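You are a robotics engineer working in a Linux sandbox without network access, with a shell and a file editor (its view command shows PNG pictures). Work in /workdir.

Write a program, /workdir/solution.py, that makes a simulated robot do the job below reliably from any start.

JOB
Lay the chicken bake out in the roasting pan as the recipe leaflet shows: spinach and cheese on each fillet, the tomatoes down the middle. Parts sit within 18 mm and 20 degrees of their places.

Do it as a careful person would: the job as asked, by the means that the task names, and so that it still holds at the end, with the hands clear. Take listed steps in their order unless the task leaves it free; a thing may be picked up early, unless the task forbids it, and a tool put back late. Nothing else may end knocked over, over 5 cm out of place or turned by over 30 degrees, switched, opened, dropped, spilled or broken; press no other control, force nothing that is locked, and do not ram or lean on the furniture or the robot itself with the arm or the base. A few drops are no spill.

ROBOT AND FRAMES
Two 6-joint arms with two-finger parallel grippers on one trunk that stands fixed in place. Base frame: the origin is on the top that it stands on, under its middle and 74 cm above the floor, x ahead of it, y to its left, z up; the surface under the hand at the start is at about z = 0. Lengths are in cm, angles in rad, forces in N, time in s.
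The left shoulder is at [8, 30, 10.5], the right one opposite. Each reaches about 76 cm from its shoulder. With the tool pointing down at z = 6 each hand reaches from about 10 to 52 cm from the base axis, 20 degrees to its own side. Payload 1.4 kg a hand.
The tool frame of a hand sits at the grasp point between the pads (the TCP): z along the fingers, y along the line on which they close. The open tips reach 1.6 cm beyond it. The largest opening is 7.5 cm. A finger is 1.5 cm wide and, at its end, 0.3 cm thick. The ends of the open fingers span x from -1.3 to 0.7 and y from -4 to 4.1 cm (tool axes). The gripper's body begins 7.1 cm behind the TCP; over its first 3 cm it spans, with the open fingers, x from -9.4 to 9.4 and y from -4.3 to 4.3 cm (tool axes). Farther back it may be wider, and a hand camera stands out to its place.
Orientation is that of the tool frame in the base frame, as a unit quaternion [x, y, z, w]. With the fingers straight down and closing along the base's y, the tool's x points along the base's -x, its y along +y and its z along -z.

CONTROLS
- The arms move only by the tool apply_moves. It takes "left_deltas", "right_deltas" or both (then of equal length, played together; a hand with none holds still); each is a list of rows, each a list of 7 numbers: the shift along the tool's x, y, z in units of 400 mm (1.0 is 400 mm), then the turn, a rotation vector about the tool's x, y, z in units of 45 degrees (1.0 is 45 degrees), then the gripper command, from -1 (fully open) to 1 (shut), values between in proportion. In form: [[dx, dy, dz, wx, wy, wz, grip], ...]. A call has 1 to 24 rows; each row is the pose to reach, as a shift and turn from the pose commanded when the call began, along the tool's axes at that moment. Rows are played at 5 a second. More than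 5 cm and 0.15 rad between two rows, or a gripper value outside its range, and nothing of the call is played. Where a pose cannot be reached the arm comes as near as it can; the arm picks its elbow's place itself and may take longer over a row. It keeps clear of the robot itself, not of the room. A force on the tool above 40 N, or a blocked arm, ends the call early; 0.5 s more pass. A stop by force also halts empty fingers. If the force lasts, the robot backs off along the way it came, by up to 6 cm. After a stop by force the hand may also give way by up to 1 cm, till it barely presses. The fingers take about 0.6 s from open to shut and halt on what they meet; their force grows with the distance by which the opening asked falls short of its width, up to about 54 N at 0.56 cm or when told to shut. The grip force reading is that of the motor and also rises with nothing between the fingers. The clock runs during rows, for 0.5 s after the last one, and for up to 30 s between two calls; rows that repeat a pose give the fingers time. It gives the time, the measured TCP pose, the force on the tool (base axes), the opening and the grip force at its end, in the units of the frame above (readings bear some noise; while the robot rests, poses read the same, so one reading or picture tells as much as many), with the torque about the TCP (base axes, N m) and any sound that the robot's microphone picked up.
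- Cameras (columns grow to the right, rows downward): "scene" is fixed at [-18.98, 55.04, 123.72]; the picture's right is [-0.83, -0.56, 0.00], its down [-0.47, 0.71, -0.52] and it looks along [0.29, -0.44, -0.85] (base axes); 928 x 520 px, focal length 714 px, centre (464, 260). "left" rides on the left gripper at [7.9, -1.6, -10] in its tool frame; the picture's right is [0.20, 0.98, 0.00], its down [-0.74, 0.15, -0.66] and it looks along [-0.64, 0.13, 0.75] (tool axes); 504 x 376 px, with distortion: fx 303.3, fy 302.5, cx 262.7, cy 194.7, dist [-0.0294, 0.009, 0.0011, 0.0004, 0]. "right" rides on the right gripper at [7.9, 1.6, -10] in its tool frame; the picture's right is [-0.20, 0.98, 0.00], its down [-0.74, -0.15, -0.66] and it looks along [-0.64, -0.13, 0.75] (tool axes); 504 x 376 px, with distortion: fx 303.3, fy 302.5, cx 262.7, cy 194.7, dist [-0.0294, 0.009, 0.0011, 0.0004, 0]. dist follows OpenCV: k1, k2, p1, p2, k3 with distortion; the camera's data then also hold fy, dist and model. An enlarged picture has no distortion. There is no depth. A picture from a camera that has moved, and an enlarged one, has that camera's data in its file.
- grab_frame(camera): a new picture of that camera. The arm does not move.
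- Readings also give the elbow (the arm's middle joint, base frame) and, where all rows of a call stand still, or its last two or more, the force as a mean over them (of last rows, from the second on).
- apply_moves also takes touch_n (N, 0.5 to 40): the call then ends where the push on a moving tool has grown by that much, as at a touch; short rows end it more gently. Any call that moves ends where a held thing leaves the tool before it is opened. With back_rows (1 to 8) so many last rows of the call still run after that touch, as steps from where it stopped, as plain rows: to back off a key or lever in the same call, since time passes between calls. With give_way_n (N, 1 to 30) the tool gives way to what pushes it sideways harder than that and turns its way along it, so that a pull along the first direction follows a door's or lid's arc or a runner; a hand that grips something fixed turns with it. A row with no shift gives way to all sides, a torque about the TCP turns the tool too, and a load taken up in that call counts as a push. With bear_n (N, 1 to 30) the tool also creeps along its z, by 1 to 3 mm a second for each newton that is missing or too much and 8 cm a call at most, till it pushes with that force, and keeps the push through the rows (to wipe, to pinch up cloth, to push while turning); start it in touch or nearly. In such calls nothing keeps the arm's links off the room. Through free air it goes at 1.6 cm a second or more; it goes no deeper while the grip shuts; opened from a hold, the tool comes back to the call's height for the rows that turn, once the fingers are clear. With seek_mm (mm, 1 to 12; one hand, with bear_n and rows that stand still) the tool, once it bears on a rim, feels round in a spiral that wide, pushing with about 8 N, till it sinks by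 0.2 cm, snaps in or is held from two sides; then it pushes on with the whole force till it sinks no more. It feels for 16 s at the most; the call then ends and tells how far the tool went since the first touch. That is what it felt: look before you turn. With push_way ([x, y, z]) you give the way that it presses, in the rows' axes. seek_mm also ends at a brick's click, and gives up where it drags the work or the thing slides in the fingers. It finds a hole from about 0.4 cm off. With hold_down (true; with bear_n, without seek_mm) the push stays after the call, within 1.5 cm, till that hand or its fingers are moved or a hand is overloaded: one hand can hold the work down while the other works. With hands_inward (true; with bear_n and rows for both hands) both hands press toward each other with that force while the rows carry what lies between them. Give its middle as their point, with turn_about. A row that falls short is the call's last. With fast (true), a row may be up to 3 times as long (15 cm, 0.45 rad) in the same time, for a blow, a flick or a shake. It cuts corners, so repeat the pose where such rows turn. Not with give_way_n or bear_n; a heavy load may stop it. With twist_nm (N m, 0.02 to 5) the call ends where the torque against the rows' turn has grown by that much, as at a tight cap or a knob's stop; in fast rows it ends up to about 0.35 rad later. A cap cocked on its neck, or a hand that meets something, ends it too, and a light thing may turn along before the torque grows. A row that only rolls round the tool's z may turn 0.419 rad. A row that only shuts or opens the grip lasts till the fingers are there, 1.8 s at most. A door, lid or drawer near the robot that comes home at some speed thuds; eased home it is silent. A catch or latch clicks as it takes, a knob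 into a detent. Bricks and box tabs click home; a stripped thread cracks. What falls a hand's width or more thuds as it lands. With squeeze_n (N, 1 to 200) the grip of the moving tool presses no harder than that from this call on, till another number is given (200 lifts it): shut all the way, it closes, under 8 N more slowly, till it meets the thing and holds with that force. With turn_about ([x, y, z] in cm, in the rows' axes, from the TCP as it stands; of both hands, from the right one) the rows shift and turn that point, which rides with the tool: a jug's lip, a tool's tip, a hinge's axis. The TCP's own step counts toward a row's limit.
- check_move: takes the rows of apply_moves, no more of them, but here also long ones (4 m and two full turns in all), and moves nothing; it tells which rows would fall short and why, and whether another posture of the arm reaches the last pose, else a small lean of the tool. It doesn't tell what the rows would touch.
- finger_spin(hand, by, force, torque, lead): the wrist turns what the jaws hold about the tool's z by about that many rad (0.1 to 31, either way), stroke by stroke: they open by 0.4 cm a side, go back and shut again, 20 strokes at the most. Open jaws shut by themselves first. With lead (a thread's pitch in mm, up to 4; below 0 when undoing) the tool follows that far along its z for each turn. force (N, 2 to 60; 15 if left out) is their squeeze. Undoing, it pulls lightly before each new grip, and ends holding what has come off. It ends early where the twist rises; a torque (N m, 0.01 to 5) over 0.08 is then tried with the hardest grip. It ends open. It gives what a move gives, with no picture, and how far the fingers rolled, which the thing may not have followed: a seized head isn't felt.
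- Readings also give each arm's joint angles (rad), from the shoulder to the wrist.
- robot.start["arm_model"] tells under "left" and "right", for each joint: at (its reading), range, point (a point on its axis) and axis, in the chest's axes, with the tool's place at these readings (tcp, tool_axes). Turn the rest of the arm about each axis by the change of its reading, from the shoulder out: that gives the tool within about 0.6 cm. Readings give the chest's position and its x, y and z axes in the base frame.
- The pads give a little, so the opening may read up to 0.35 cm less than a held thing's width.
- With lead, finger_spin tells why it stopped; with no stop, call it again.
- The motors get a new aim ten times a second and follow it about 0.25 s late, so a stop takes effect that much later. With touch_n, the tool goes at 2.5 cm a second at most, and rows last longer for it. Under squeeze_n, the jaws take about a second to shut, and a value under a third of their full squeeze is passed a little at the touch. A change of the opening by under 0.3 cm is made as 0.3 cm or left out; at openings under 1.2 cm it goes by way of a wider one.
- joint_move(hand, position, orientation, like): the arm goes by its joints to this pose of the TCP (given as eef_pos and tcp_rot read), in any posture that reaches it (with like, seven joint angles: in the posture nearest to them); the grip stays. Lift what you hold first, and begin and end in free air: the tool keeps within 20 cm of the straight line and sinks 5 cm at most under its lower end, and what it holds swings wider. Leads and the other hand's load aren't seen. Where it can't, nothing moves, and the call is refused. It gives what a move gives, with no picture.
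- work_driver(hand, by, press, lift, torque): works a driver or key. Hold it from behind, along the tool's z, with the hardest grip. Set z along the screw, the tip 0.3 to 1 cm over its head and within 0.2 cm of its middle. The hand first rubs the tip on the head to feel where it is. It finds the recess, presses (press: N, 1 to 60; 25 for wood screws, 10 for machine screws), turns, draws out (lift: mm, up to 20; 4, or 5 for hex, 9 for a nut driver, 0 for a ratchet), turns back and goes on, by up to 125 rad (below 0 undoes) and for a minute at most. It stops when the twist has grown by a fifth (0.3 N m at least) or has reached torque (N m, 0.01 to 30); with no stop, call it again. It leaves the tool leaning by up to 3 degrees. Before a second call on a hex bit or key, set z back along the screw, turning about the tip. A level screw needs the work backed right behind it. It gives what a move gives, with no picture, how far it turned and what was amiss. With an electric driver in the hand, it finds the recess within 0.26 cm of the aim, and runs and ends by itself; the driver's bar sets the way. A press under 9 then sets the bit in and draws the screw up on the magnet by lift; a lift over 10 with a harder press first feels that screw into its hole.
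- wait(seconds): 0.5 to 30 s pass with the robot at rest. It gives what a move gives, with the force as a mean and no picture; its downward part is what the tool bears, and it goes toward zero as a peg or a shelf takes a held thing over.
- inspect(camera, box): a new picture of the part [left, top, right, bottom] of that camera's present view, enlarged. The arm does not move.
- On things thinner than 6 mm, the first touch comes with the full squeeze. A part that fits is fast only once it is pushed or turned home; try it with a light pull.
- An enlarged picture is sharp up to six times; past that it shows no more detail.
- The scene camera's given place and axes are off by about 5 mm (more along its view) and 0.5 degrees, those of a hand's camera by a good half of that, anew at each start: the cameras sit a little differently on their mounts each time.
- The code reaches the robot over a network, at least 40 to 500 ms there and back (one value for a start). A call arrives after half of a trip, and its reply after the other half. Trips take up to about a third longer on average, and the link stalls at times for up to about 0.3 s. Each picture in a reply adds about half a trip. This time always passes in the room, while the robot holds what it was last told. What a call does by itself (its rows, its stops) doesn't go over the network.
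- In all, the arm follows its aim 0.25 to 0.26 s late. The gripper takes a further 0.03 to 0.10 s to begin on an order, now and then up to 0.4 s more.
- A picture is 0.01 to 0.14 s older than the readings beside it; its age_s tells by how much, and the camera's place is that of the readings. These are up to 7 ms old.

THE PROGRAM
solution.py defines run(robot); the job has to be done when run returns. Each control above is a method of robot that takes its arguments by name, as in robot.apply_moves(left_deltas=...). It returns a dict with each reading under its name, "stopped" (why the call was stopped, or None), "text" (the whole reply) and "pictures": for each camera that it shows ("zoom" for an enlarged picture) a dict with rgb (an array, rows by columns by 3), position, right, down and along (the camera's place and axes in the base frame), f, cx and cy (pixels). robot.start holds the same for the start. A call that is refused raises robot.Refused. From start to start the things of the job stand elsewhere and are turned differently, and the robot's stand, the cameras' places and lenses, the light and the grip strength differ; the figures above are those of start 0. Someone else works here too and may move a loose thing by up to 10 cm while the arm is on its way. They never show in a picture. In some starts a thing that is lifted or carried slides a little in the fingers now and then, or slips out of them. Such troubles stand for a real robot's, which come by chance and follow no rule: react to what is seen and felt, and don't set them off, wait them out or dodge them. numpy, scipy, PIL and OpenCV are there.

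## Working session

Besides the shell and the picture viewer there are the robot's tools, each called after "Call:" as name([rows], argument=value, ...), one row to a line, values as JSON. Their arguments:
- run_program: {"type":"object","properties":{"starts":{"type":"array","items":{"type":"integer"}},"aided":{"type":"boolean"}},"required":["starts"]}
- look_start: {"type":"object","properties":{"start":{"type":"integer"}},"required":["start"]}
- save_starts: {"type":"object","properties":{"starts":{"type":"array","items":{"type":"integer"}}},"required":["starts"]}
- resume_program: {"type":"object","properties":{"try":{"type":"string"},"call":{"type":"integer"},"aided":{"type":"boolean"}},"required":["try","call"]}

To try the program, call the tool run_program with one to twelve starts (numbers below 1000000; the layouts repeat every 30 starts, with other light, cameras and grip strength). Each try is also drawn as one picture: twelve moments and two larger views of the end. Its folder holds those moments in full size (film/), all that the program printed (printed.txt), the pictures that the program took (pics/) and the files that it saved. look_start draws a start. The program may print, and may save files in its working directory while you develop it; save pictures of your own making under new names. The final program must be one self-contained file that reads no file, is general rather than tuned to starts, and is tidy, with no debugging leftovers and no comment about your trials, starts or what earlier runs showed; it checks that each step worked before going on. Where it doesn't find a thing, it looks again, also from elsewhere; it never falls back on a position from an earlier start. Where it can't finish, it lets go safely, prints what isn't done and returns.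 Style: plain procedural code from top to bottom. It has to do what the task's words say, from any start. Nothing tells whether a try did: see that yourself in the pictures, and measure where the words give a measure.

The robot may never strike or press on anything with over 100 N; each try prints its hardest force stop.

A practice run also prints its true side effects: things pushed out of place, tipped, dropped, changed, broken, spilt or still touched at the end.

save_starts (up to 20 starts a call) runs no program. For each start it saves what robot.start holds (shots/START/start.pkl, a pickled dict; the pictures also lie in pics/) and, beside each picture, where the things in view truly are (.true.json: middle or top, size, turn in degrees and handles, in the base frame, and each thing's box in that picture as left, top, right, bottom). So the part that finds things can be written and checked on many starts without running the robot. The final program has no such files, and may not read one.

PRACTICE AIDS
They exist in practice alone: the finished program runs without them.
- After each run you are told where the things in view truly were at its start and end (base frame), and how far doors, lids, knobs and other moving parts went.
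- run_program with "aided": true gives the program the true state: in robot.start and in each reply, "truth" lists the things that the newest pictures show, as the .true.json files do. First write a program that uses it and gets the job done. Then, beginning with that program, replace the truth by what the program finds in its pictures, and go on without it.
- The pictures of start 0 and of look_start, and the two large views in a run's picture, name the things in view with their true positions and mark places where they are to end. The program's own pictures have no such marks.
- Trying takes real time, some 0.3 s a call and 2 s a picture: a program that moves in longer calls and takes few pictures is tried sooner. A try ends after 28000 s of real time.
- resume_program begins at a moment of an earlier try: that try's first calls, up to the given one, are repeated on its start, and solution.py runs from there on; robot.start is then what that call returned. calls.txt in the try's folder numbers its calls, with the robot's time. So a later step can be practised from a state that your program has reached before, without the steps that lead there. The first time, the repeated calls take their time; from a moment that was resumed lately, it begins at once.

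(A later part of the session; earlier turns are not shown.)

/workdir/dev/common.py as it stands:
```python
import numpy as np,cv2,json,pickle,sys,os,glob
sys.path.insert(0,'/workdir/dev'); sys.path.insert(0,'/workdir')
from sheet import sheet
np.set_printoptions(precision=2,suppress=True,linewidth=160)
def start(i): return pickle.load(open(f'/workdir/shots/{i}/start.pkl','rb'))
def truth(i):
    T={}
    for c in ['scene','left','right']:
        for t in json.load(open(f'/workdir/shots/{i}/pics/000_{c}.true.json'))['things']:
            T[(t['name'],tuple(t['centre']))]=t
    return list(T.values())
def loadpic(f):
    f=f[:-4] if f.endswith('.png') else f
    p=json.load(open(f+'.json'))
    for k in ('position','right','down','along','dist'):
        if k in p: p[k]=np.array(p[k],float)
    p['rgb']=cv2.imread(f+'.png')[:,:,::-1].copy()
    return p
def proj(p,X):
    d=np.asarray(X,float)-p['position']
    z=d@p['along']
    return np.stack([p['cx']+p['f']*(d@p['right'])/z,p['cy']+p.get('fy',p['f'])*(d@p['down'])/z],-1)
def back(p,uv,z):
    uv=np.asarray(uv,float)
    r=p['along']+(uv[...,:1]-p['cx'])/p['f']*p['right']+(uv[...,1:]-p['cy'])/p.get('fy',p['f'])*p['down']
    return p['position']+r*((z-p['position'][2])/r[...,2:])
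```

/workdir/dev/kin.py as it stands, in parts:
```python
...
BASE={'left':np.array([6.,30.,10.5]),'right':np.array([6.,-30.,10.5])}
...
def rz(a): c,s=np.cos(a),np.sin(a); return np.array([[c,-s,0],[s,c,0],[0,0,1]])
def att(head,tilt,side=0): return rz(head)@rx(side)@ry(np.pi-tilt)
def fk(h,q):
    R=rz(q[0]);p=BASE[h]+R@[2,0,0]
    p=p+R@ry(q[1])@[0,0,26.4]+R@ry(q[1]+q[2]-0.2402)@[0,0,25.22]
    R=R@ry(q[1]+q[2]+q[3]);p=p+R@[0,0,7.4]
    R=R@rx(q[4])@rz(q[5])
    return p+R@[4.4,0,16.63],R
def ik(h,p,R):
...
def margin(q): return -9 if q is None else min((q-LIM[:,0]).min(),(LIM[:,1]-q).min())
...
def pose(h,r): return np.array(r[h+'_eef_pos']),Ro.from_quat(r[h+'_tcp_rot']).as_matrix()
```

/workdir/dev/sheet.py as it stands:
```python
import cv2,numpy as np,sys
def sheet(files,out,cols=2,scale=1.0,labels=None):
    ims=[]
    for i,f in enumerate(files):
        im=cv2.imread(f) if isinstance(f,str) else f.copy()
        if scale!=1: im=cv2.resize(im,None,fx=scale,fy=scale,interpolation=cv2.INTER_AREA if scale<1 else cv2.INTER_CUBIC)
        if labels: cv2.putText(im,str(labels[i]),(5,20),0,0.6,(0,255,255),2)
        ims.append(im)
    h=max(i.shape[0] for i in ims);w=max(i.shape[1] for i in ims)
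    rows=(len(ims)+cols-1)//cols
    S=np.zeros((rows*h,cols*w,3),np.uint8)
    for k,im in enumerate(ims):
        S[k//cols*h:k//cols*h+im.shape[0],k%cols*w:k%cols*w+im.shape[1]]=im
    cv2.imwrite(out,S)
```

Call:
run_program(starts=[16], aided=true)

```text
start 16: the program ran to its end; ended at 111 s after 78 calls; force stops 0; side effects: none; picture: runs/004_start16/film.png
truly, at the start (base frame, cm): foil-lined roasting pan middle [37.3, 3.0, 2.0], turned -90.0 degrees; raw chicken fillet middle [40.0, 39.4, 1.5], turned 8.0 degrees; spinach portion middle [47.3, -20.3, 1.2], turned -90.0 degrees; mozzarella round middle [47.3, -27.7, 1.2], turned -90.0 degrees; red cherry tomato middle [33.8, -33.8, 1.7], turned -6.0 degrees; raw chicken fillet middle [41.9, 30.6, 1.5], turned -164.0 degrees; spinach portion middle [40.6, -20.3, 1.2], turned -40.0 degrees; cheddar round middle [33.9, -27.7, 1.2], turned -90.0 degrees; yellow cherry tomato middle [47.3, -34.7, 1.7], turned -90.0 degrees; spinach portion middle [33.9, -20.3, 1.2], turned 10.0 degrees; cheddar round middle [17.1, -25.9, 0.8], turned 132.0 degrees; yellow cherry tomato middle [38.6, -33.4, 1.7], turned -164.0 degrees; raw chicken fillet middle [26.4, 27.1, 1.5], turned -2.0 degrees; spinach portion middle [27.2, -20.3, 1.2], turned 60.0 degrees; mozzarella round middle [40.6, -27.7, 1.2], turned -90.0 degrees; red cherry tomato middle [25.1, -33.4, 1.7], turned -125.0 degrees
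truly, at the end (base frame, cm): foil-lined roasting pan middle [37.3, 3.0, 2.0], turned -90.0 degrees; raw chicken fillet middle [40.0, 39.4, 1.5], turned 8.0 degrees; spinach portion middle [47.3, -20.3, 1.2], turned -90.0 degrees; mozzarella round middle [47.3, -27.7, 1.2], turned -90.0 degrees; red cherry tomato middle [33.8, -33.8, 1.7], turned -6.0 degrees; raw chicken fillet middle [41.9, 30.6, 1.5], turned -164.0 degrees; spinach portion middle [40.6, -20.3, 1.2], turned -40.0 degrees; cheddar round middle [33.9, -27.7, 1.2], turned -90.0 degrees; yellow cherry tomato middle [47.3, -34.7, 1.7], turned -90.0 degrees; spinach portion middle [33.9, -20.3, 1.2], turned 10.0 degrees; cheddar round middle [17.1, -25.9, 0.8], turned 132.0 degrees; yellow cherry tomato middle [38.6, -33.4, 1.7], turned -164.0 degrees; raw chicken fillet middle [26.4, 27.1, 1.5], turned -2.0 degrees; spinach portion middle [27.2, -20.3, 1.2], turned 60.0 degrees; mozzarella round middle [40.6, -27.7, 1.2], turned -90.0 degrees; red cherry tomato middle [25.1, -33.4, 1.7], turned -125.0 degrees
.03] [-0.4  0.3 -0.8] [ 0.001 -0.005  0.007  0.007  0.006  0.013] None
10 [ 35.9 -22.6   9.2] -1.49 0.2 off [-0.22  0.14  0.06] [-0.22  0.14  0.06] [0.3 0.7 0.5] [ 0.001  0.003 -0.004  0.011 -0.009 -0.008] None
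11 [ 42.3 -27.3   9.4] -0.13 0.03 off [ 0.18  0.1  -0.04] [ 0.18  0.09 -0.03] [-0.5 -0.3 -0.3] [ 0.004  0.004 -0.003 -0.004  0.009  0.011] None
12 [ 38.8 -30.8  10.9] -1.26 -0.07 off [ 0.03 -0.08 -0.21] [ 0.03 -0.07 -0.21] [-0.7 -0.1  0.7] [ 0.004  0.001  0.004 -0.006  0.012 -0.007] None
13 [ 34.4 -25.6  13.1] 0.07 0.2 off [-0.17  0.02 -0.03] [-0.17 -0.01 -0.03] [ 0.3  0.9 -0.2] [-0.004  0.006 -0.005  0.014 -0.006  0.004] None
14 [ 41.1 -25.8  14.8] -0.64 0.05 off [-0.01  0.1  -0.13] [-0.05  0.09 -0.12] [ 0.5 -0.3  0.7] [-0.    -0.009  0.019 -0.016 -0.008 -0.011] None
15 [ 39.9 -24.5  14.4] 0.21 0.06 off [-0.03 -0.11 -0.19] [-0.03 -0.11 -0.19] [-0.6  0.4 -0.8] [ 0.     0.006 -0.     0.003  0.01   0.012] None
16 [ 37.4 -26.1   9.5] -1.44 -0.01 off [-0.21 -0.04 -0.08] [-0.21 -0.04 -0.09] [-0.4  0.5  0.7] [ 0.003  0.    -0.     0.007  0.007 -0.009] None
17 [ 34.3 -24.7  12.4] -0.09 0.28 off [-0.16  0.09 -0.02] [-0.16  0.08 -0.03] [ 0.4  0.8 -0.6] [-0.001  0.006 -0.004  0.012 -0.006  0.012] None
18 [ 43.6 -22.3   9.5] 0.84 -0.03 off [0.13 0.02 0.04] [0.13 0.02 0.04] [-0.1 -0.6 -0.5] [ 0.    -0.006  0.006 -0.012  0.006  0.012] None
19 [ 35.  -24.1   9.8] -0.16 0.3 off [-0.28  0.14 -0.12] [-0.28  0.13 -0.12] [0.3 0.9 0.8] [-0.     0.004 -0.001  0.011 -0.012 -0.01 ] None
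20 [ 41.  -24.3  10.5] 1.04 0.08 off [ 0.16 -0.06 -0.03] [ 0.16 -0.06 -0.02] [-0.3 -0.4 -0.7] [-0.002 -0.001  0.002 -0.008  0.006  0.009] None
21 [ 39.9 -26.9  11.3] -0.04 -0.08 off [ 0.17  0.09 -0.03] [0.18 0.1  0.  ] [ 0.4 -0.2  0.7] [ 0.002  0.002 -0.004 -0.002 -0.005 -0.01 ] None
22 [ 40.5 -23.9  10. ] 0.79 0.06 off [-0.23 -0.23  0.03] [-0.22 -0.23  0.03] [-0.6  0.6 -0.4] [-0.003  0.005 -0.004  0.015  0.008  0.006] None
23 [ 35.1 -24.2  11.8] -0.34 0.28 off [-0.19  0.14 -0.1 ] [-0.18  0.13 -0.1 ] [-0.   0.8  0.7] [ 0.003  0.006 -0.003  0.01  -0.006 -0.011] None
24 [ 33.8 -22.5   9.1] -1.16 0.27 off [ 0.13  0.16 -0.  ] [ 0.12  0.16 -0.01] [ 0.7 -0.4  0.7] [-0.    -0.003  0.005 -0.013 -0.01  -0.013] None
25 [ 41.2 -26.4   8.9] 0.17 -0.13 off [ 0.05 -0.02 -0.17] [ 0.05 -0.02 -0.16] [-0.6 -0.3 -0.6] [ 0.002 -0.003  0.011 -0.011  0.009  0.013] None
26 [ 42.2 -28.2  11.2] -1.05 0.02 off [-0.18 -0.05 -0.13] [-0.18 -0.04 -0.14] [-0.   0.5  0.7] [ 0.     0.003  0.001  0.004  0.001 -0.013] None
```

```bash
cd /workdir; ls runs/004_start16 runs/004_start16/pics | head -20; find . -name log.pkl; python3 - <<'E'
import sys;sys.path.insert(0,'dev')
from common import *
f=glob.glob('**/log.pkl',recursive=True)[0]
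s,log=pickle.load(open(f,'rb'))
print(log[0]['g']['truth'][:2]); print(log[0]['r']['pictures'].keys())
sheet([l['g']['pictures']['right']['rgb'][:,:,::-1] for l in log[:12]],'dev/a.png',4,0.9,list(range(12)))
E
```

```text
runs/004_start16:
calls.txt
film
film.png
log.pkl
pics
printed.txt
solution.py

runs/004_start16/pics:
000_left.json
000_left.png
000_right.json
000_right.png
000_scene.json
000_scene.png
002_right.json
002_right.png
006_right.json
006_right.png
./runs/004_start16/log.pkl
[{'name': 'foil-lined roasting pan', 'centre': [37.3, 3.0, 2.0], 'size': [31.0, 23.0, 4.0], 'yaw': -90.0, 'tilt': 0, 'foot_top_z': [0.0, 4.0]}, {'name': 'raw chicken fillet', 'centre': [40.0, 39.4, 1.5], 'size': [10.2, 4.8, 2.2], 'yaw': 8.0, 'tilt': 0, 'foot_top_z': [0.4, 2.6]}]
dict_keys([])
```

View /workdir/dev/a.png

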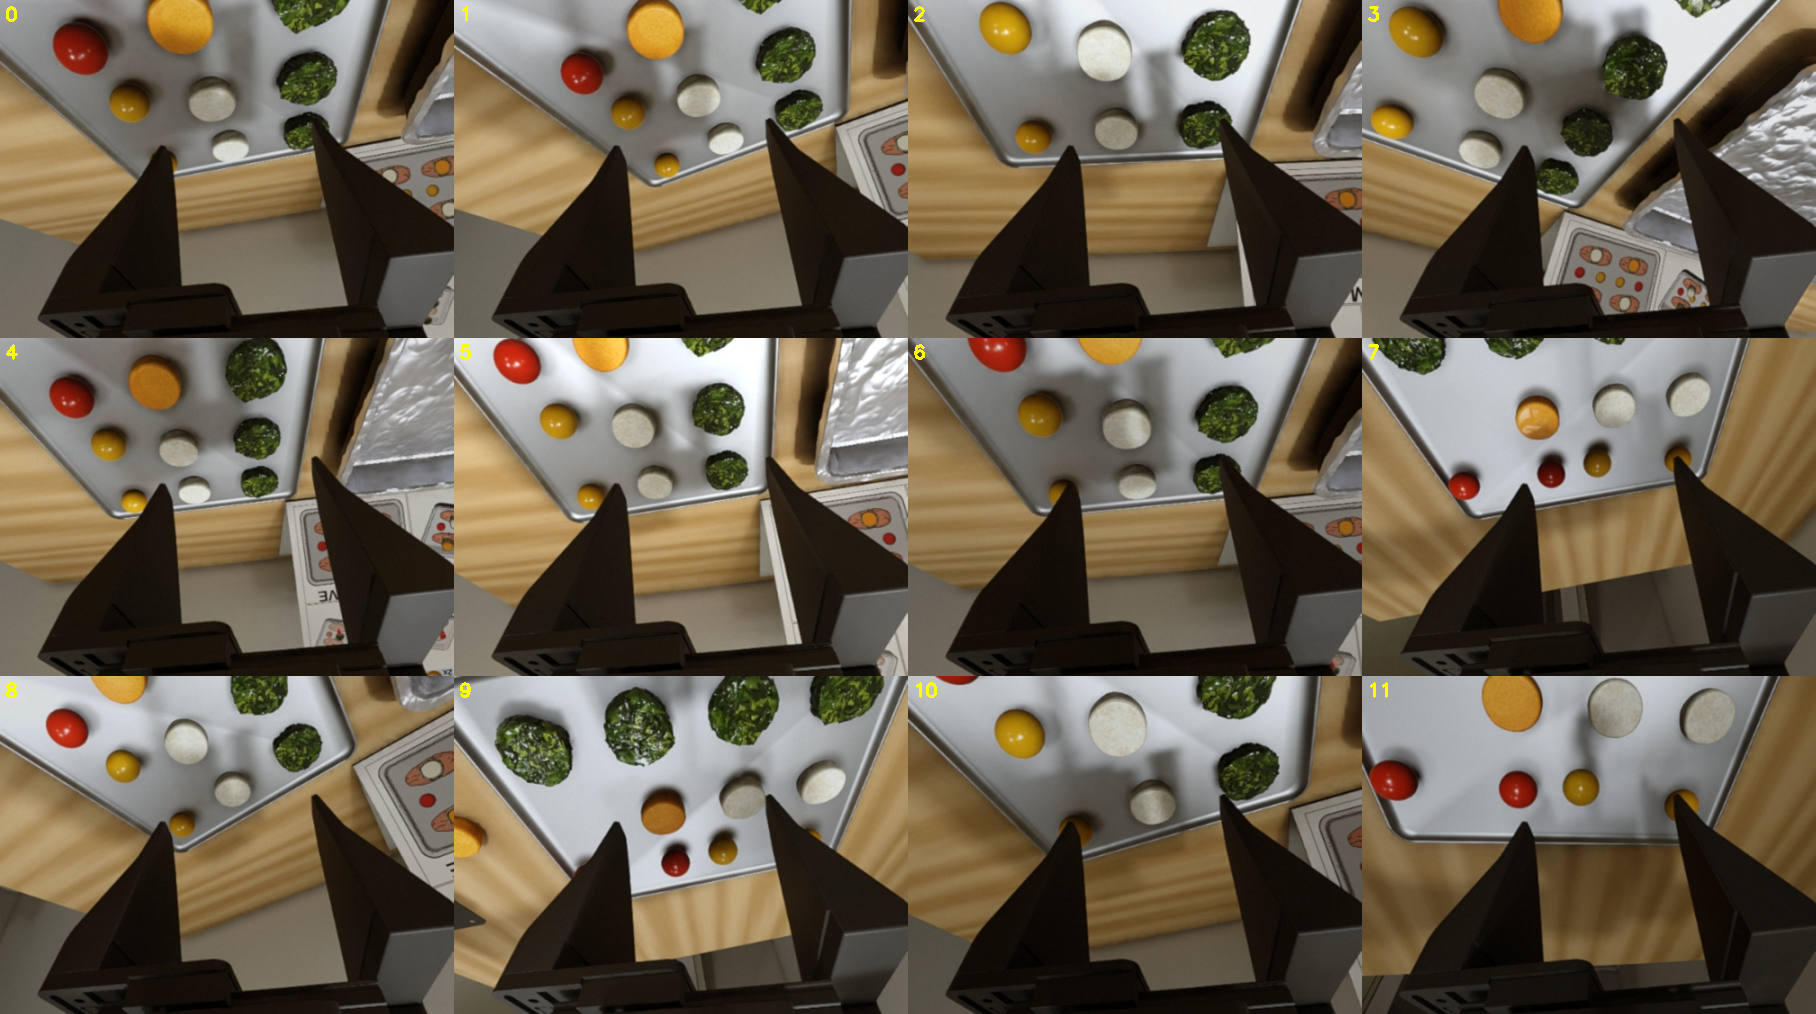

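```bash
cd /workdir; cat > dev/exp2.py <<'E'
import pickle
def run(robot):
    log=[]
    cmd={h:pose(h,robot.start) for h in BASE}
    def goq(h,q1,grip=-1):
        p0,R0=cmd[h];q0=ik(h,p0,R0)
        n=1
        while True:
            P=[fk(h,q0+(q1-q0)*k/n) for k in range(n+1)]
            if all(np.linalg.norm(a[0]-b[0])<3.5 and Ro.from_matrix(a[1].T@b[1]).magnitude()<0.13 for a,b in zip(P,P[1:])): break
            n+=1
        P=P[1:]+[P[-1]]*2
        while P:
            p0,R0=cmd[h];c=P[:24];P=P[24:]
            rows=[[*(R0.T@(a-p0)/40),*(Ro.from_matrix(R0.T@B).as_rotvec()/(np.pi/4)),grip] for a,B in c]
            r=robot.apply_moves(**{h+'_deltas':[[float(x) for x in w] for w in rows]})
            if r['stopped'] or 'out of reach' in r['text']: print(r['stopped'],[l for l in r['text'].split('\n') if 'reach' in l])
            cmd[h]=c[-1]
        return r
    def proj(p,X):
        d=np.asarray(X,float)-p['position'];z=d@p['along']
        return np.stack([p['cx']+p['f']*(d@p['right'])/z,p['cy']+p['f']*(d@p['down'])/z],-1)
    sc=robot.start['pictures']['scene']
    home={h:ik(h,*cmd[h]) for h in BASE}
    for h,s in (('left',1),('right',-1)):
        goq(h,np.array([s*0.8,-1.0,2.6,0.2,0,0]))
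    g=robot.grab_frame(camera='scene');T=g['truth'];log.append(dict(g=g,h='scene'))
    for x0,x1,y0,y1 in ((8,55,-50,0),(10,55,-22,40),(15,52,12,68)):
        uv=proj(sc,[[x,y,0] for x in (x0,x1) for y in (y0,y1)])
        b=[max(0,int(uv[:,0].min())),max(0,int(uv[:,1].min())),min(928,int(uv[:,0].max())),min(520,int(uv[:,1].max()))]
        log.append(dict(g=robot.inspect(camera='scene',box=b),h='zoom'))
    rng=np.random.default_rng(1)
    pan=np.array([t['centre'] for t in T if 'pan' in t['name']][0])
    for h,names in (('right',('spinach','round')),('left',('fillet',))):
        goq(h,home[h])
        c=np.median([t['centre'] for t in T if any(n in t['name'] for n in names)],0)
        k=0;n=0
        while k<(18 if h=='right' else 12) and n<5000:
            n+=1
            cc=c if k<(14 if h=='right' else 8) else pan+rng.uniform(-8,8,3)
            rad=np.arctan2(*(cc-BASE[h])[[1,0]])
            head=rad+(rng.uniform(-1.7,1.7) if k%2 else rng.uniform(-.4,.4));tilt=rng.uniform(-.3,.35)
            z=rng.uniform(8,15)
            p=np.array([cc[0],cc[1],z])+rz(head)@[rng.uniform(0,6)-tilt*25,rng.uniform(-3,3),0]
            R=att(head,tilt)
            if margin(ik(h,p,R))<0.05 or p[0]>42 or p[0]<22: continue
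            k+=1
            r=goq(h,ik(h,p,R))
            g=robot.grab_frame(camera=h)
            log.append(dict(cmd=(p,R),r=r,g=g,h=h))
        goq(h,np.array([(1 if h=='left' else -1)*0.8,-1.0,2.6,0.2,0,0]))
    pickle.dump((robot.start,log),open('log.pkl','wb'))
E
cat dev/kin.py dev/exp2.py > solution.py; python3 -c "
import sys;sys.path.insert(0,'dev')
from kin import *
print(fk('right',np.array([-0.8,-1.0,2.6,0.2,0,0])))"
```

```text
(array([ 24.70498995, -49.25937887,  20.30131636]), array([[-0.15829322,  0.71735609,  0.67848618],
       [ 0.16298481,  0.69670671, -0.69859553],
       [-0.97384763,  0.        , -0.22720209]]))
```

Call:
run_program(starts=[4,9,10,14], aided=true)

```text
start 4: the program ran to its end; ended at 119 s after 71 calls; force stops 0; side effects: none; picture: runs/005_start4/film.png
truly, at the start (base frame, cm): foil-lined roasting pan middle [36.8, 13.9, 2.0], turned -86.0 degrees; raw chicken fillet middle [39.5, 52.1, 1.5], turned 10.0 degrees; spinach portion middle [47.3, -10.3, 1.2], turned -90.0 degrees; mozzarella round middle [47.3, -17.7, 1.2], turned -90.0 degrees; red cherry tomato middle [33.9, -24.7, 1.7], turned -90.0 degrees; raw chicken fillet middle [41.7, 43.4, 1.5], turned -162.0 degrees; spinach portion middle [40.6, -10.3, 1.2], turned -40.0 degrees; cheddar round middle [33.7, -19.7, 1.2], turned -1.0 degrees; yellow cherry tomato middle [47.3, -24.7, 1.7], turned -90.0 degrees; raw chicken fillet middle [26.3, 48.8, 1.5], turned 18.0 degrees; spinach portion middle [33.9, -10.3, 1.2], turned 10.0 degrees; cheddar round middle [13.6, -17.7, 0.8], turned -172.0 degrees; yellow cherry tomato middle [40.6, -24.7, 1.7], turned -90.0 degrees; raw chicken fillet middle [28.5, 40.0, 1.5], turned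 -170.0 degrees; spinach portion middle [27.2, -10.3, 1.2], turned 60.0 degrees; mozzarella round middle [40.6, -17.7, 1.2], turned -90.0 degrees
truly, at the end (base frame, cm): foil-lined roasting pan middle [36.8, 13.9, 2.0], turned -86.0 degrees; raw chicken fillet middle [39.5, 52.1, 1.5], turned 10.0 degrees; spinach portion middle [47.3, -10.3, 1.2], turned -90.0 degrees; mozzarella round middle [47.3, -17.7, 1.2], turned -90.0 degrees; raw chicken fillet middle [41.7, 43.4, 1.5], turned -162.0 degrees; spinach portion middle [40.6, -10.3, 1.2], turned -40.0 degrees; yellow cherry tomato middle [47.3, -24.7, 1.7], turned -90.0 degrees; raw chicken fillet middle [26.3, 48.8, 1.5], turned 18.0 degrees; spinach portion middle [33.9, -10.3, 1.2], turned 10.0 degrees; cheddar round middle [13.6, -17.7, 0.8], turned -172.0 degrees; yellow cherry tomato middle [40.6, -24.7, 1.7], turned -90.0 degrees; raw chicken fillet middle [28.5, 40.0, 1.5], turned -170.0 degrees; mozzarella round middle [40.6, -17.7, 1.2], turned -90.0 degrees; white tray middle [34.0, 46.1, 0.6], turned -76.0 degrees; steel tray middle [37.3, -17.5, 0.6], turned -90.0 degrees

start 9: the program ran to its end; ended at 117 s after 71 calls; force stops 0; side effects: none; picture: runs/005_start9/film.png
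truly, at the start (base frame, cm): foil-lined roasting pan middle [35.2, 24.1, 2.0], turned -89.0 degrees; raw chicken fillet middle [44.1, 56.5, 1.5], turned -4.0 degrees; spinach portion middle [47.3, -0.3, 1.2], turned -90.0 degrees; mozzarella round middle [47.1, -9.9, 1.2], turned -123.0 degrees; red cherry tomato middle [33.9, -14.7, 1.7], turned -90.0 degrees; raw chicken fillet middle [44.1, 47.5, 1.5], turned -176.0 degrees; spinach portion middle [40.6, -0.3, 1.2], turned -40.0 degrees; cheddar round middle [33.9, -7.7, 1.2], turned -90.0 degrees; yellow cherry tomato middle [46.0, -17.9, 1.7], turned 134.0 degrees; raw chicken fillet middle [31.9, 57.5, 1.5], turned 124.0 degrees; spinach portion middle [33.9, -0.3, 1.2], turned 10.0 degrees; cheddar round middle [11.8, -5.1, 0.8], turned 69.0 degrees; yellow cherry tomato middle [40.6, -14.7, 1.7], turned -90.0 degrees; raw chicken fillet middle [30.5, 47.5, 1.5], turned 176.0 degrees; spinach portion middle [25.6, -0.9, 1.2], turned 81.0 degrees; mozzarella round middle [40.6, -7.7, 1.2], turned -90.0 degrees
truly, at the end (base frame, cm): foil-lined roasting pan middle [35.2, 24.1, 2.0], turned -89.0 degrees; raw chicken fillet middle [44.1, 56.5, 1.5], turned -4.0 degrees; spinach portion middle [47.3, -0.3, 1.2], turned -90.0 degrees; mozzarella round middle [47.1, -9.9, 1.2], turned -123.0 degrees; red cherry tomato middle [33.9, -14.7, 1.7], turned -90.0 degrees; raw chicken fillet middle [44.1, 47.5, 1.5], turned -176.0 degrees; spinach portion middle [40.6, -0.3, 1.2], turned -40.0 degrees; cheddar round middle [33.9, -7.7, 1.2], turned -90.0 degrees; yellow cherry tomato middle [46.0, -17.9, 1.7], turned 134.0 degrees; raw chicken fillet middle [31.9, 57.5, 1.5], turned 124.0 degrees; spinach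 portion middle [33.9, -0.3, 1.2], turned 10.0 degrees; cheddar round middle [11.8, -5.1, 0.8], turned 69.0 degrees; yellow cherry tomato middle [40.6, -14.7, 1.7], turned -90.0 degrees; raw chicken fillet middle [30.5, 47.5, 1.5], turned 176.0 degrees; spinach portion middle [25.6, -0.9, 1.2], turned 81.0 degrees; mozzarella round middle [40.6, -7.7, 1.2], turned -90.0 degrees

start 10: the program ran to its end; ended at 109 s after 71 calls; force stops 0; side effects: none; picture: runs/005_start10/film.png
truly, at the start (base frame, cm): foil-lined roasting pan middle [33.0, 4.0, 2.0], turned -99.0 degrees; raw chicken fillet middle [39.5, 39.3, 1.5], turned -5.0 degrees; spinach portion middle [47.3, -20.3, 1.2], turned -90.0 degrees; mozzarella round middle [47.3, -27.7, 1.2], turned -90.0 degrees; red cherry tomato middle [33.9, -34.7, 1.7], turned -90.0 degrees; raw chicken fillet middle [40.8, 30.8, 1.5], turned -177.0 degrees; spinach portion middle [40.6, -20.3, 1.2], turned -40.0 degrees; cheddar round middle [33.2, -29.3, 1.2], turned 161.0 degrees; yellow cherry tomato middle [53.7, -37.6, 1.3], turned 12.0 degrees; raw chicken fillet middle [25.9, 39.5, 1.5], turned 3.0 degrees; spinach portion middle [33.9, -20.3, 1.2], turned 10.0 degrees; cheddar round middle [16.0, -25.7, 0.8], turned -106.0 degrees; yellow cherry tomato middle [40.6, -34.7, 1.7], turned -90.0 degrees; raw chicken fillet middle [25.7, 30.5, 1.5], turned 175.0 degrees; spinach portion middle [27.2, -20.3, 1.2], turned 60.0 degrees; mozzarella round middle [40.9, -29.4, 1.2], turned -160.0 degrees
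truly, at the end (base frame, cm): foil-lined roasting pan middle [33.0, 4.0, 2.0], turned -99.0 degrees; raw chicken fillet middle [39.5, 39.3, 1.5], turned -5.0 degrees; spinach portion middle [47.3, -20.3, 1.2], turned -90.0 degrees; mozzarella round middle [47.3, -27.7, 1.2], turned -90.0 degrees; red cherry tomato middle [33.9, -34.7, 1.7], turned -90.0 degrees; raw chicken fillet middle [40.8, 30.8, 1.5], turned -177.0 degrees; yellow cherry tomato middle [53.7, -37.6, 1.3], turned 12.0 degrees; raw chicken fillet middle [25.9, 39.5, 1.5], turned 3.0 degrees; spinach portion middle [33.9, -20.3, 1.2], turned 10.0 degrees; cheddar round middle [16.0, -25.7, 0.8], turned -106.0 degrees; yellow cherry tomato middle [40.6, -34.7, 1.7], turned -90.0 degrees; raw chicken fillet middle [25.7, 30.5, 1.5], turned 175.0 degrees; spinach portion middle [27.2, -20.3, 1.2], turned 60.0 degrees; mozzarella round middle [40.9, -29.4, 1.2], turned -160.0 degrees; red cherry tomato middle [18.2, -36.8, 1.3], turned 177.0 degrees; white tray middle [32.6, 34.9, 0.6], turned -91.0 degrees

start 14: the program ran to its end; ended at 111 s after 71 calls; force stops 0; side effects: none; picture: runs/005_start14/film.png
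truly, at the start (base frame, cm): foil-lined roasting pan middle [36.4, 3.2, 2.0], turned -90.0 degrees; raw chicken fillet middle [42.9, 38.5, 1.5], turned -1.0 degrees; spinach portion middle [47.3, -20.3, 1.2], turned -90.0 degrees; mozzarella round middle [47.3, -27.7, 1.2], turned -90.0 degrees; red cherry tomato middle [33.9, -34.7, 1.7], turned -90.0 degrees; raw chicken fillet middle [43.4, 29.5, 1.5], turned -173.0 degrees; spinach portion middle [40.6, -20.3, 1.2], turned -40.0 degrees; cheddar round middle [33.9, -27.7, 1.2], turned -90.0 degrees; yellow cherry tomato middle [47.3, -34.7, 1.7], turned -90.0 degrees; raw chicken fillet middle [29.3, 37.8, 1.5], turned 7.0 degrees; spinach portion middle [33.9, -20.3, 1.2], turned 10.0 degrees; cheddar round middle [27.2, -27.7, 1.2], turned -90.0 degrees; yellow cherry tomato middle [40.6, -34.7, 1.7], turned -90.0 degrees; raw chicken fillet middle [27.9, 28.6, 1.5], turned -166.0 degrees; spinach portion middle [27.2, -20.3, 1.2], turned 60.0 degrees; mozzarella round middle [40.1, -29.1, 1.2], turned -131.0 degrees
truly, at the end (base frame, cm): foil-lined roasting pan middle [36.4, 3.2, 2.0], turned -90.0 degrees; raw chicken fillet middle [42.9, 38.5, 1.5], turned -1.0 degrees; spinach portion middle [47.3, -20.3, 1.2], turned -90.0 degrees; mozzarella round middle [47.3, -27.7, 1.2], turned -90.0 degrees; raw chicken fillet middle [43.4, 29.5, 1.5], turned -173.0 degrees; spinach portion middle [40.6, -20.3, 1.2], turned -40.0 degrees; cheddar round middle [33.9, -27.7, 1.2], turned -90.0 degrees; yellow cherry tomato middle [47.3, -34.7, 1.7], turned -90.0 degrees; raw chicken fillet middle [29.3, 37.8, 1.5], turned 7.0 degrees; spinach portion middle [33.9, -20.3, 1.2], turned 10.0 degrees; cheddar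 round middle [27.2, -27.7, 1.2], turned -90.0 degrees; yellow cherry tomato middle [40.6, -34.7, 1.7], turned -90.0 degrees; raw chicken fillet middle [27.9, 28.6, 1.5], turned -166.0 degrees; spinach portion middle [27.2, -20.3, 1.2], turned 60.0 degrees; mozzarella round middle [40.1, -29.1, 1.2], turned -131.0 degrees; red cherry tomato middle [13.3, -36.8, 1.3], turned 115.0 degrees
```

```bash
cd /workdir; python3 - <<'E'
import sys;sys.path.insert(0,'dev')
from common import *
ims=[]
for i in (4,9,10,14):
    s,log=pickle.load(open(f'runs/005_start{i}/log.pkl','rb'))
    ims.append(log[0]['g']['pictures']['scene']['rgb'][:,:,::-1]);ims.append(log[1]['g']['pictures']['zoom']['rgb'][:,:,::-1])
sheet(ims,'dev/a.png',2,0.85)
E
```

```text
(no output)
```

View /workdir/dev/a.png

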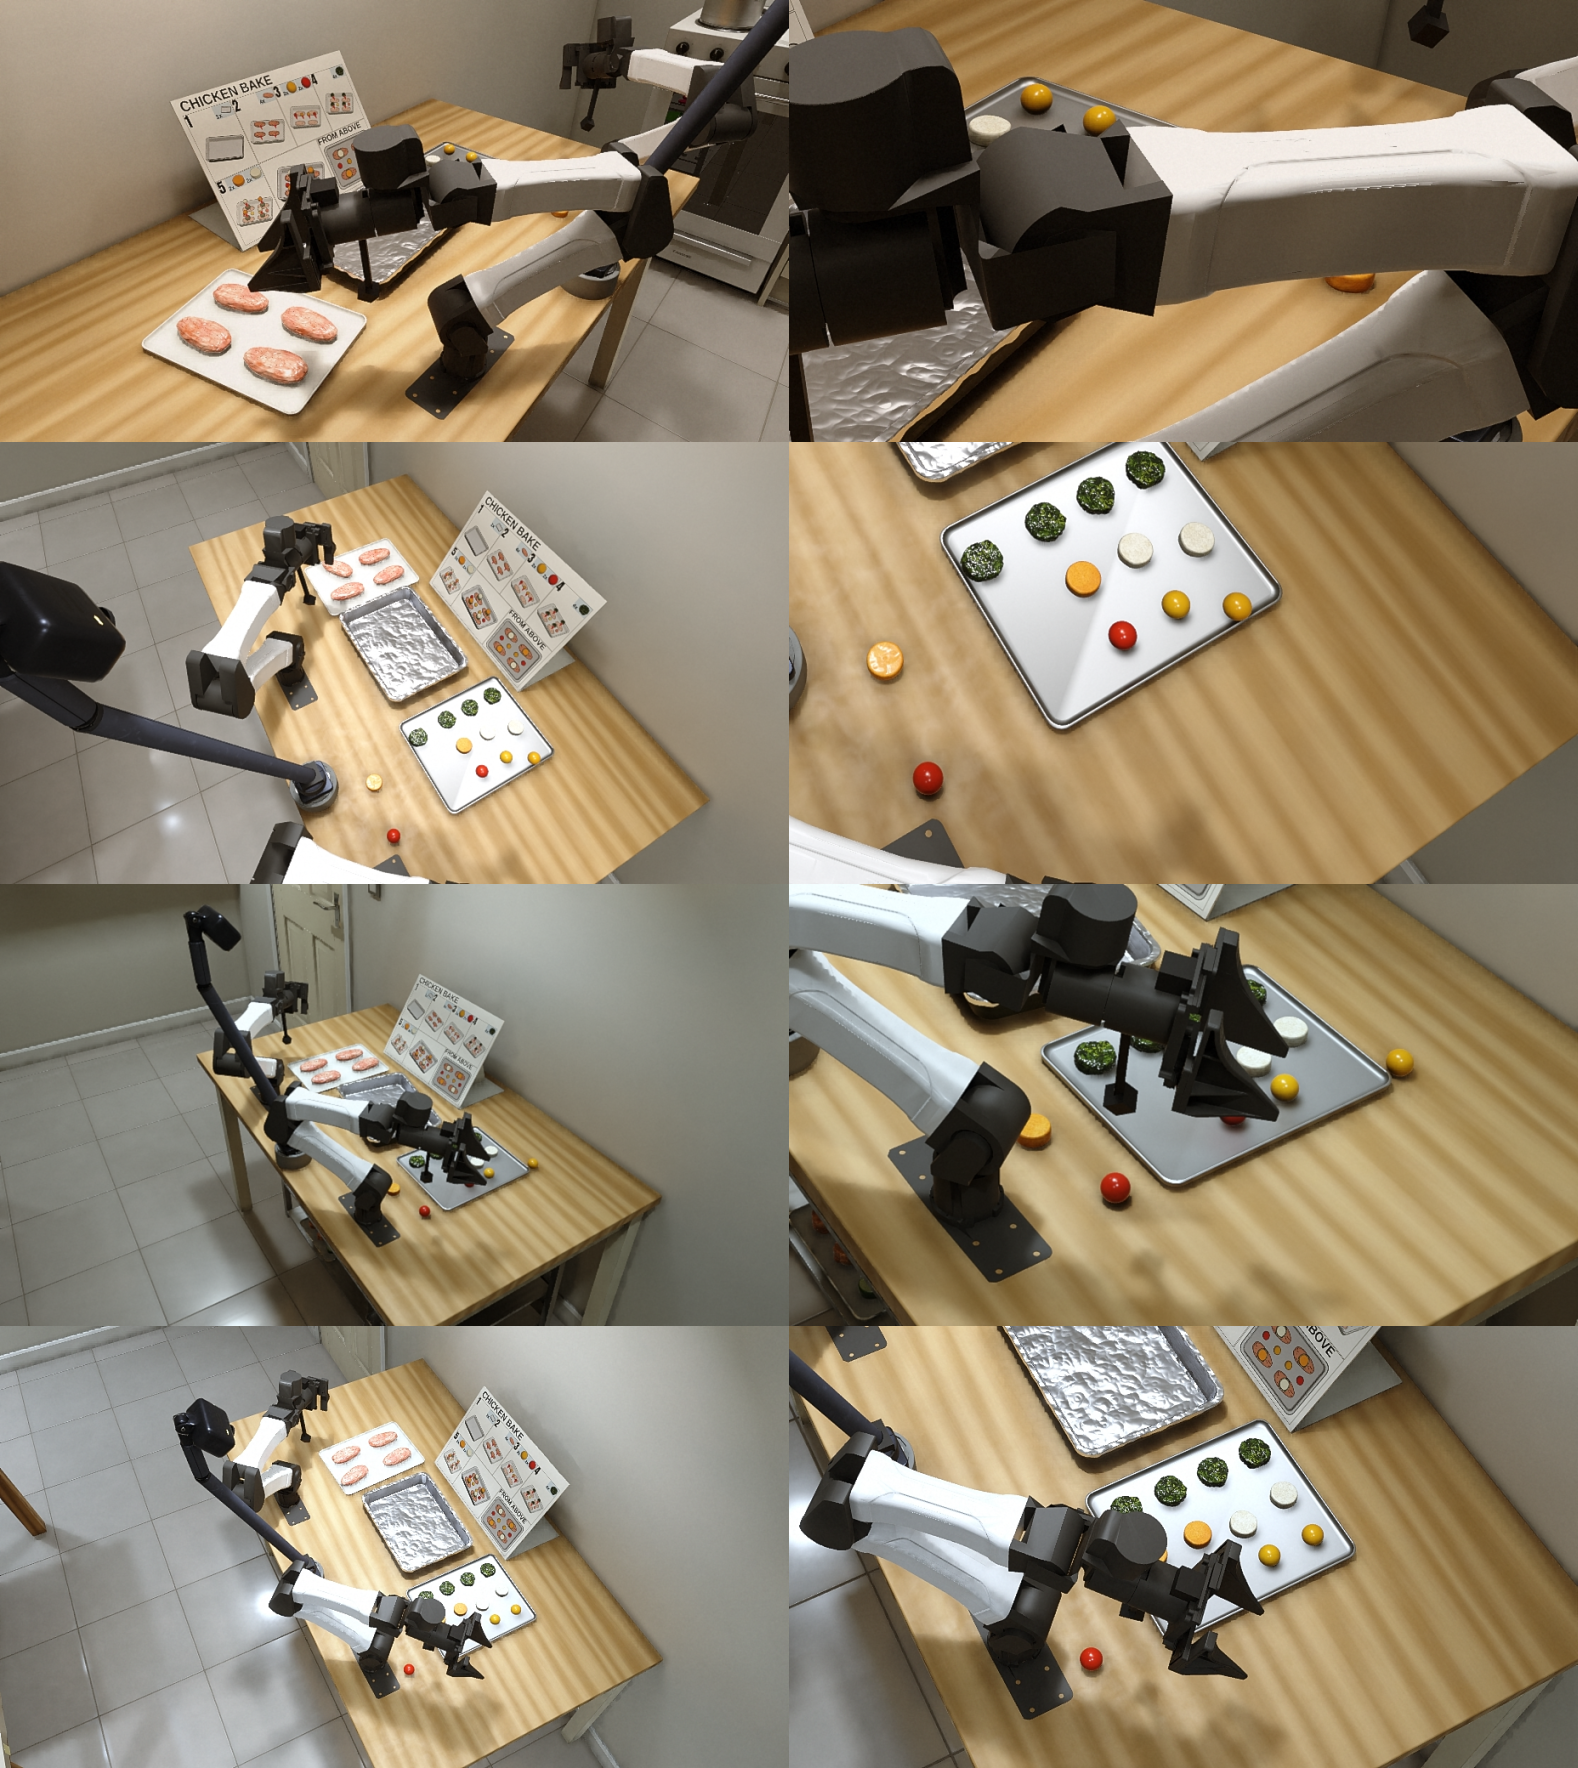

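```bash
cd /workdir; python3 - <<'E'
import sys;sys.path.insert(0,'dev')
from common import *
ims=[]
for i,ks in ((4,(6,26)),(9,(7,19)),(10,(9,32)),(14,(12,24))):
    s,log=pickle.load(open(f'runs/005_start{i}/log.pkl','rb'))
    for k in ks:
        p=log[k]['g']['pictures'][log[k]['h']]
        f=np.log(cv2.GaussianBlur(p['rgb'].astype(np.float32),(0,0),0.8)+6)
        a=f[...,0]-f[...,1];b=f[...,1]-f[...,2]
        v=np.stack([128+200*np.tanh(b*3)/2,128+200*np.tanh(b)/2*1.2,128+250*np.tanh(a*2)/2],-1).clip(0,255).astype(np.uint8)
        ims+= [p['rgb'][:,:,::-1],v]
sheet(ims,'dev/a.png',4,0.9)
E
```

```text
(no output)
```

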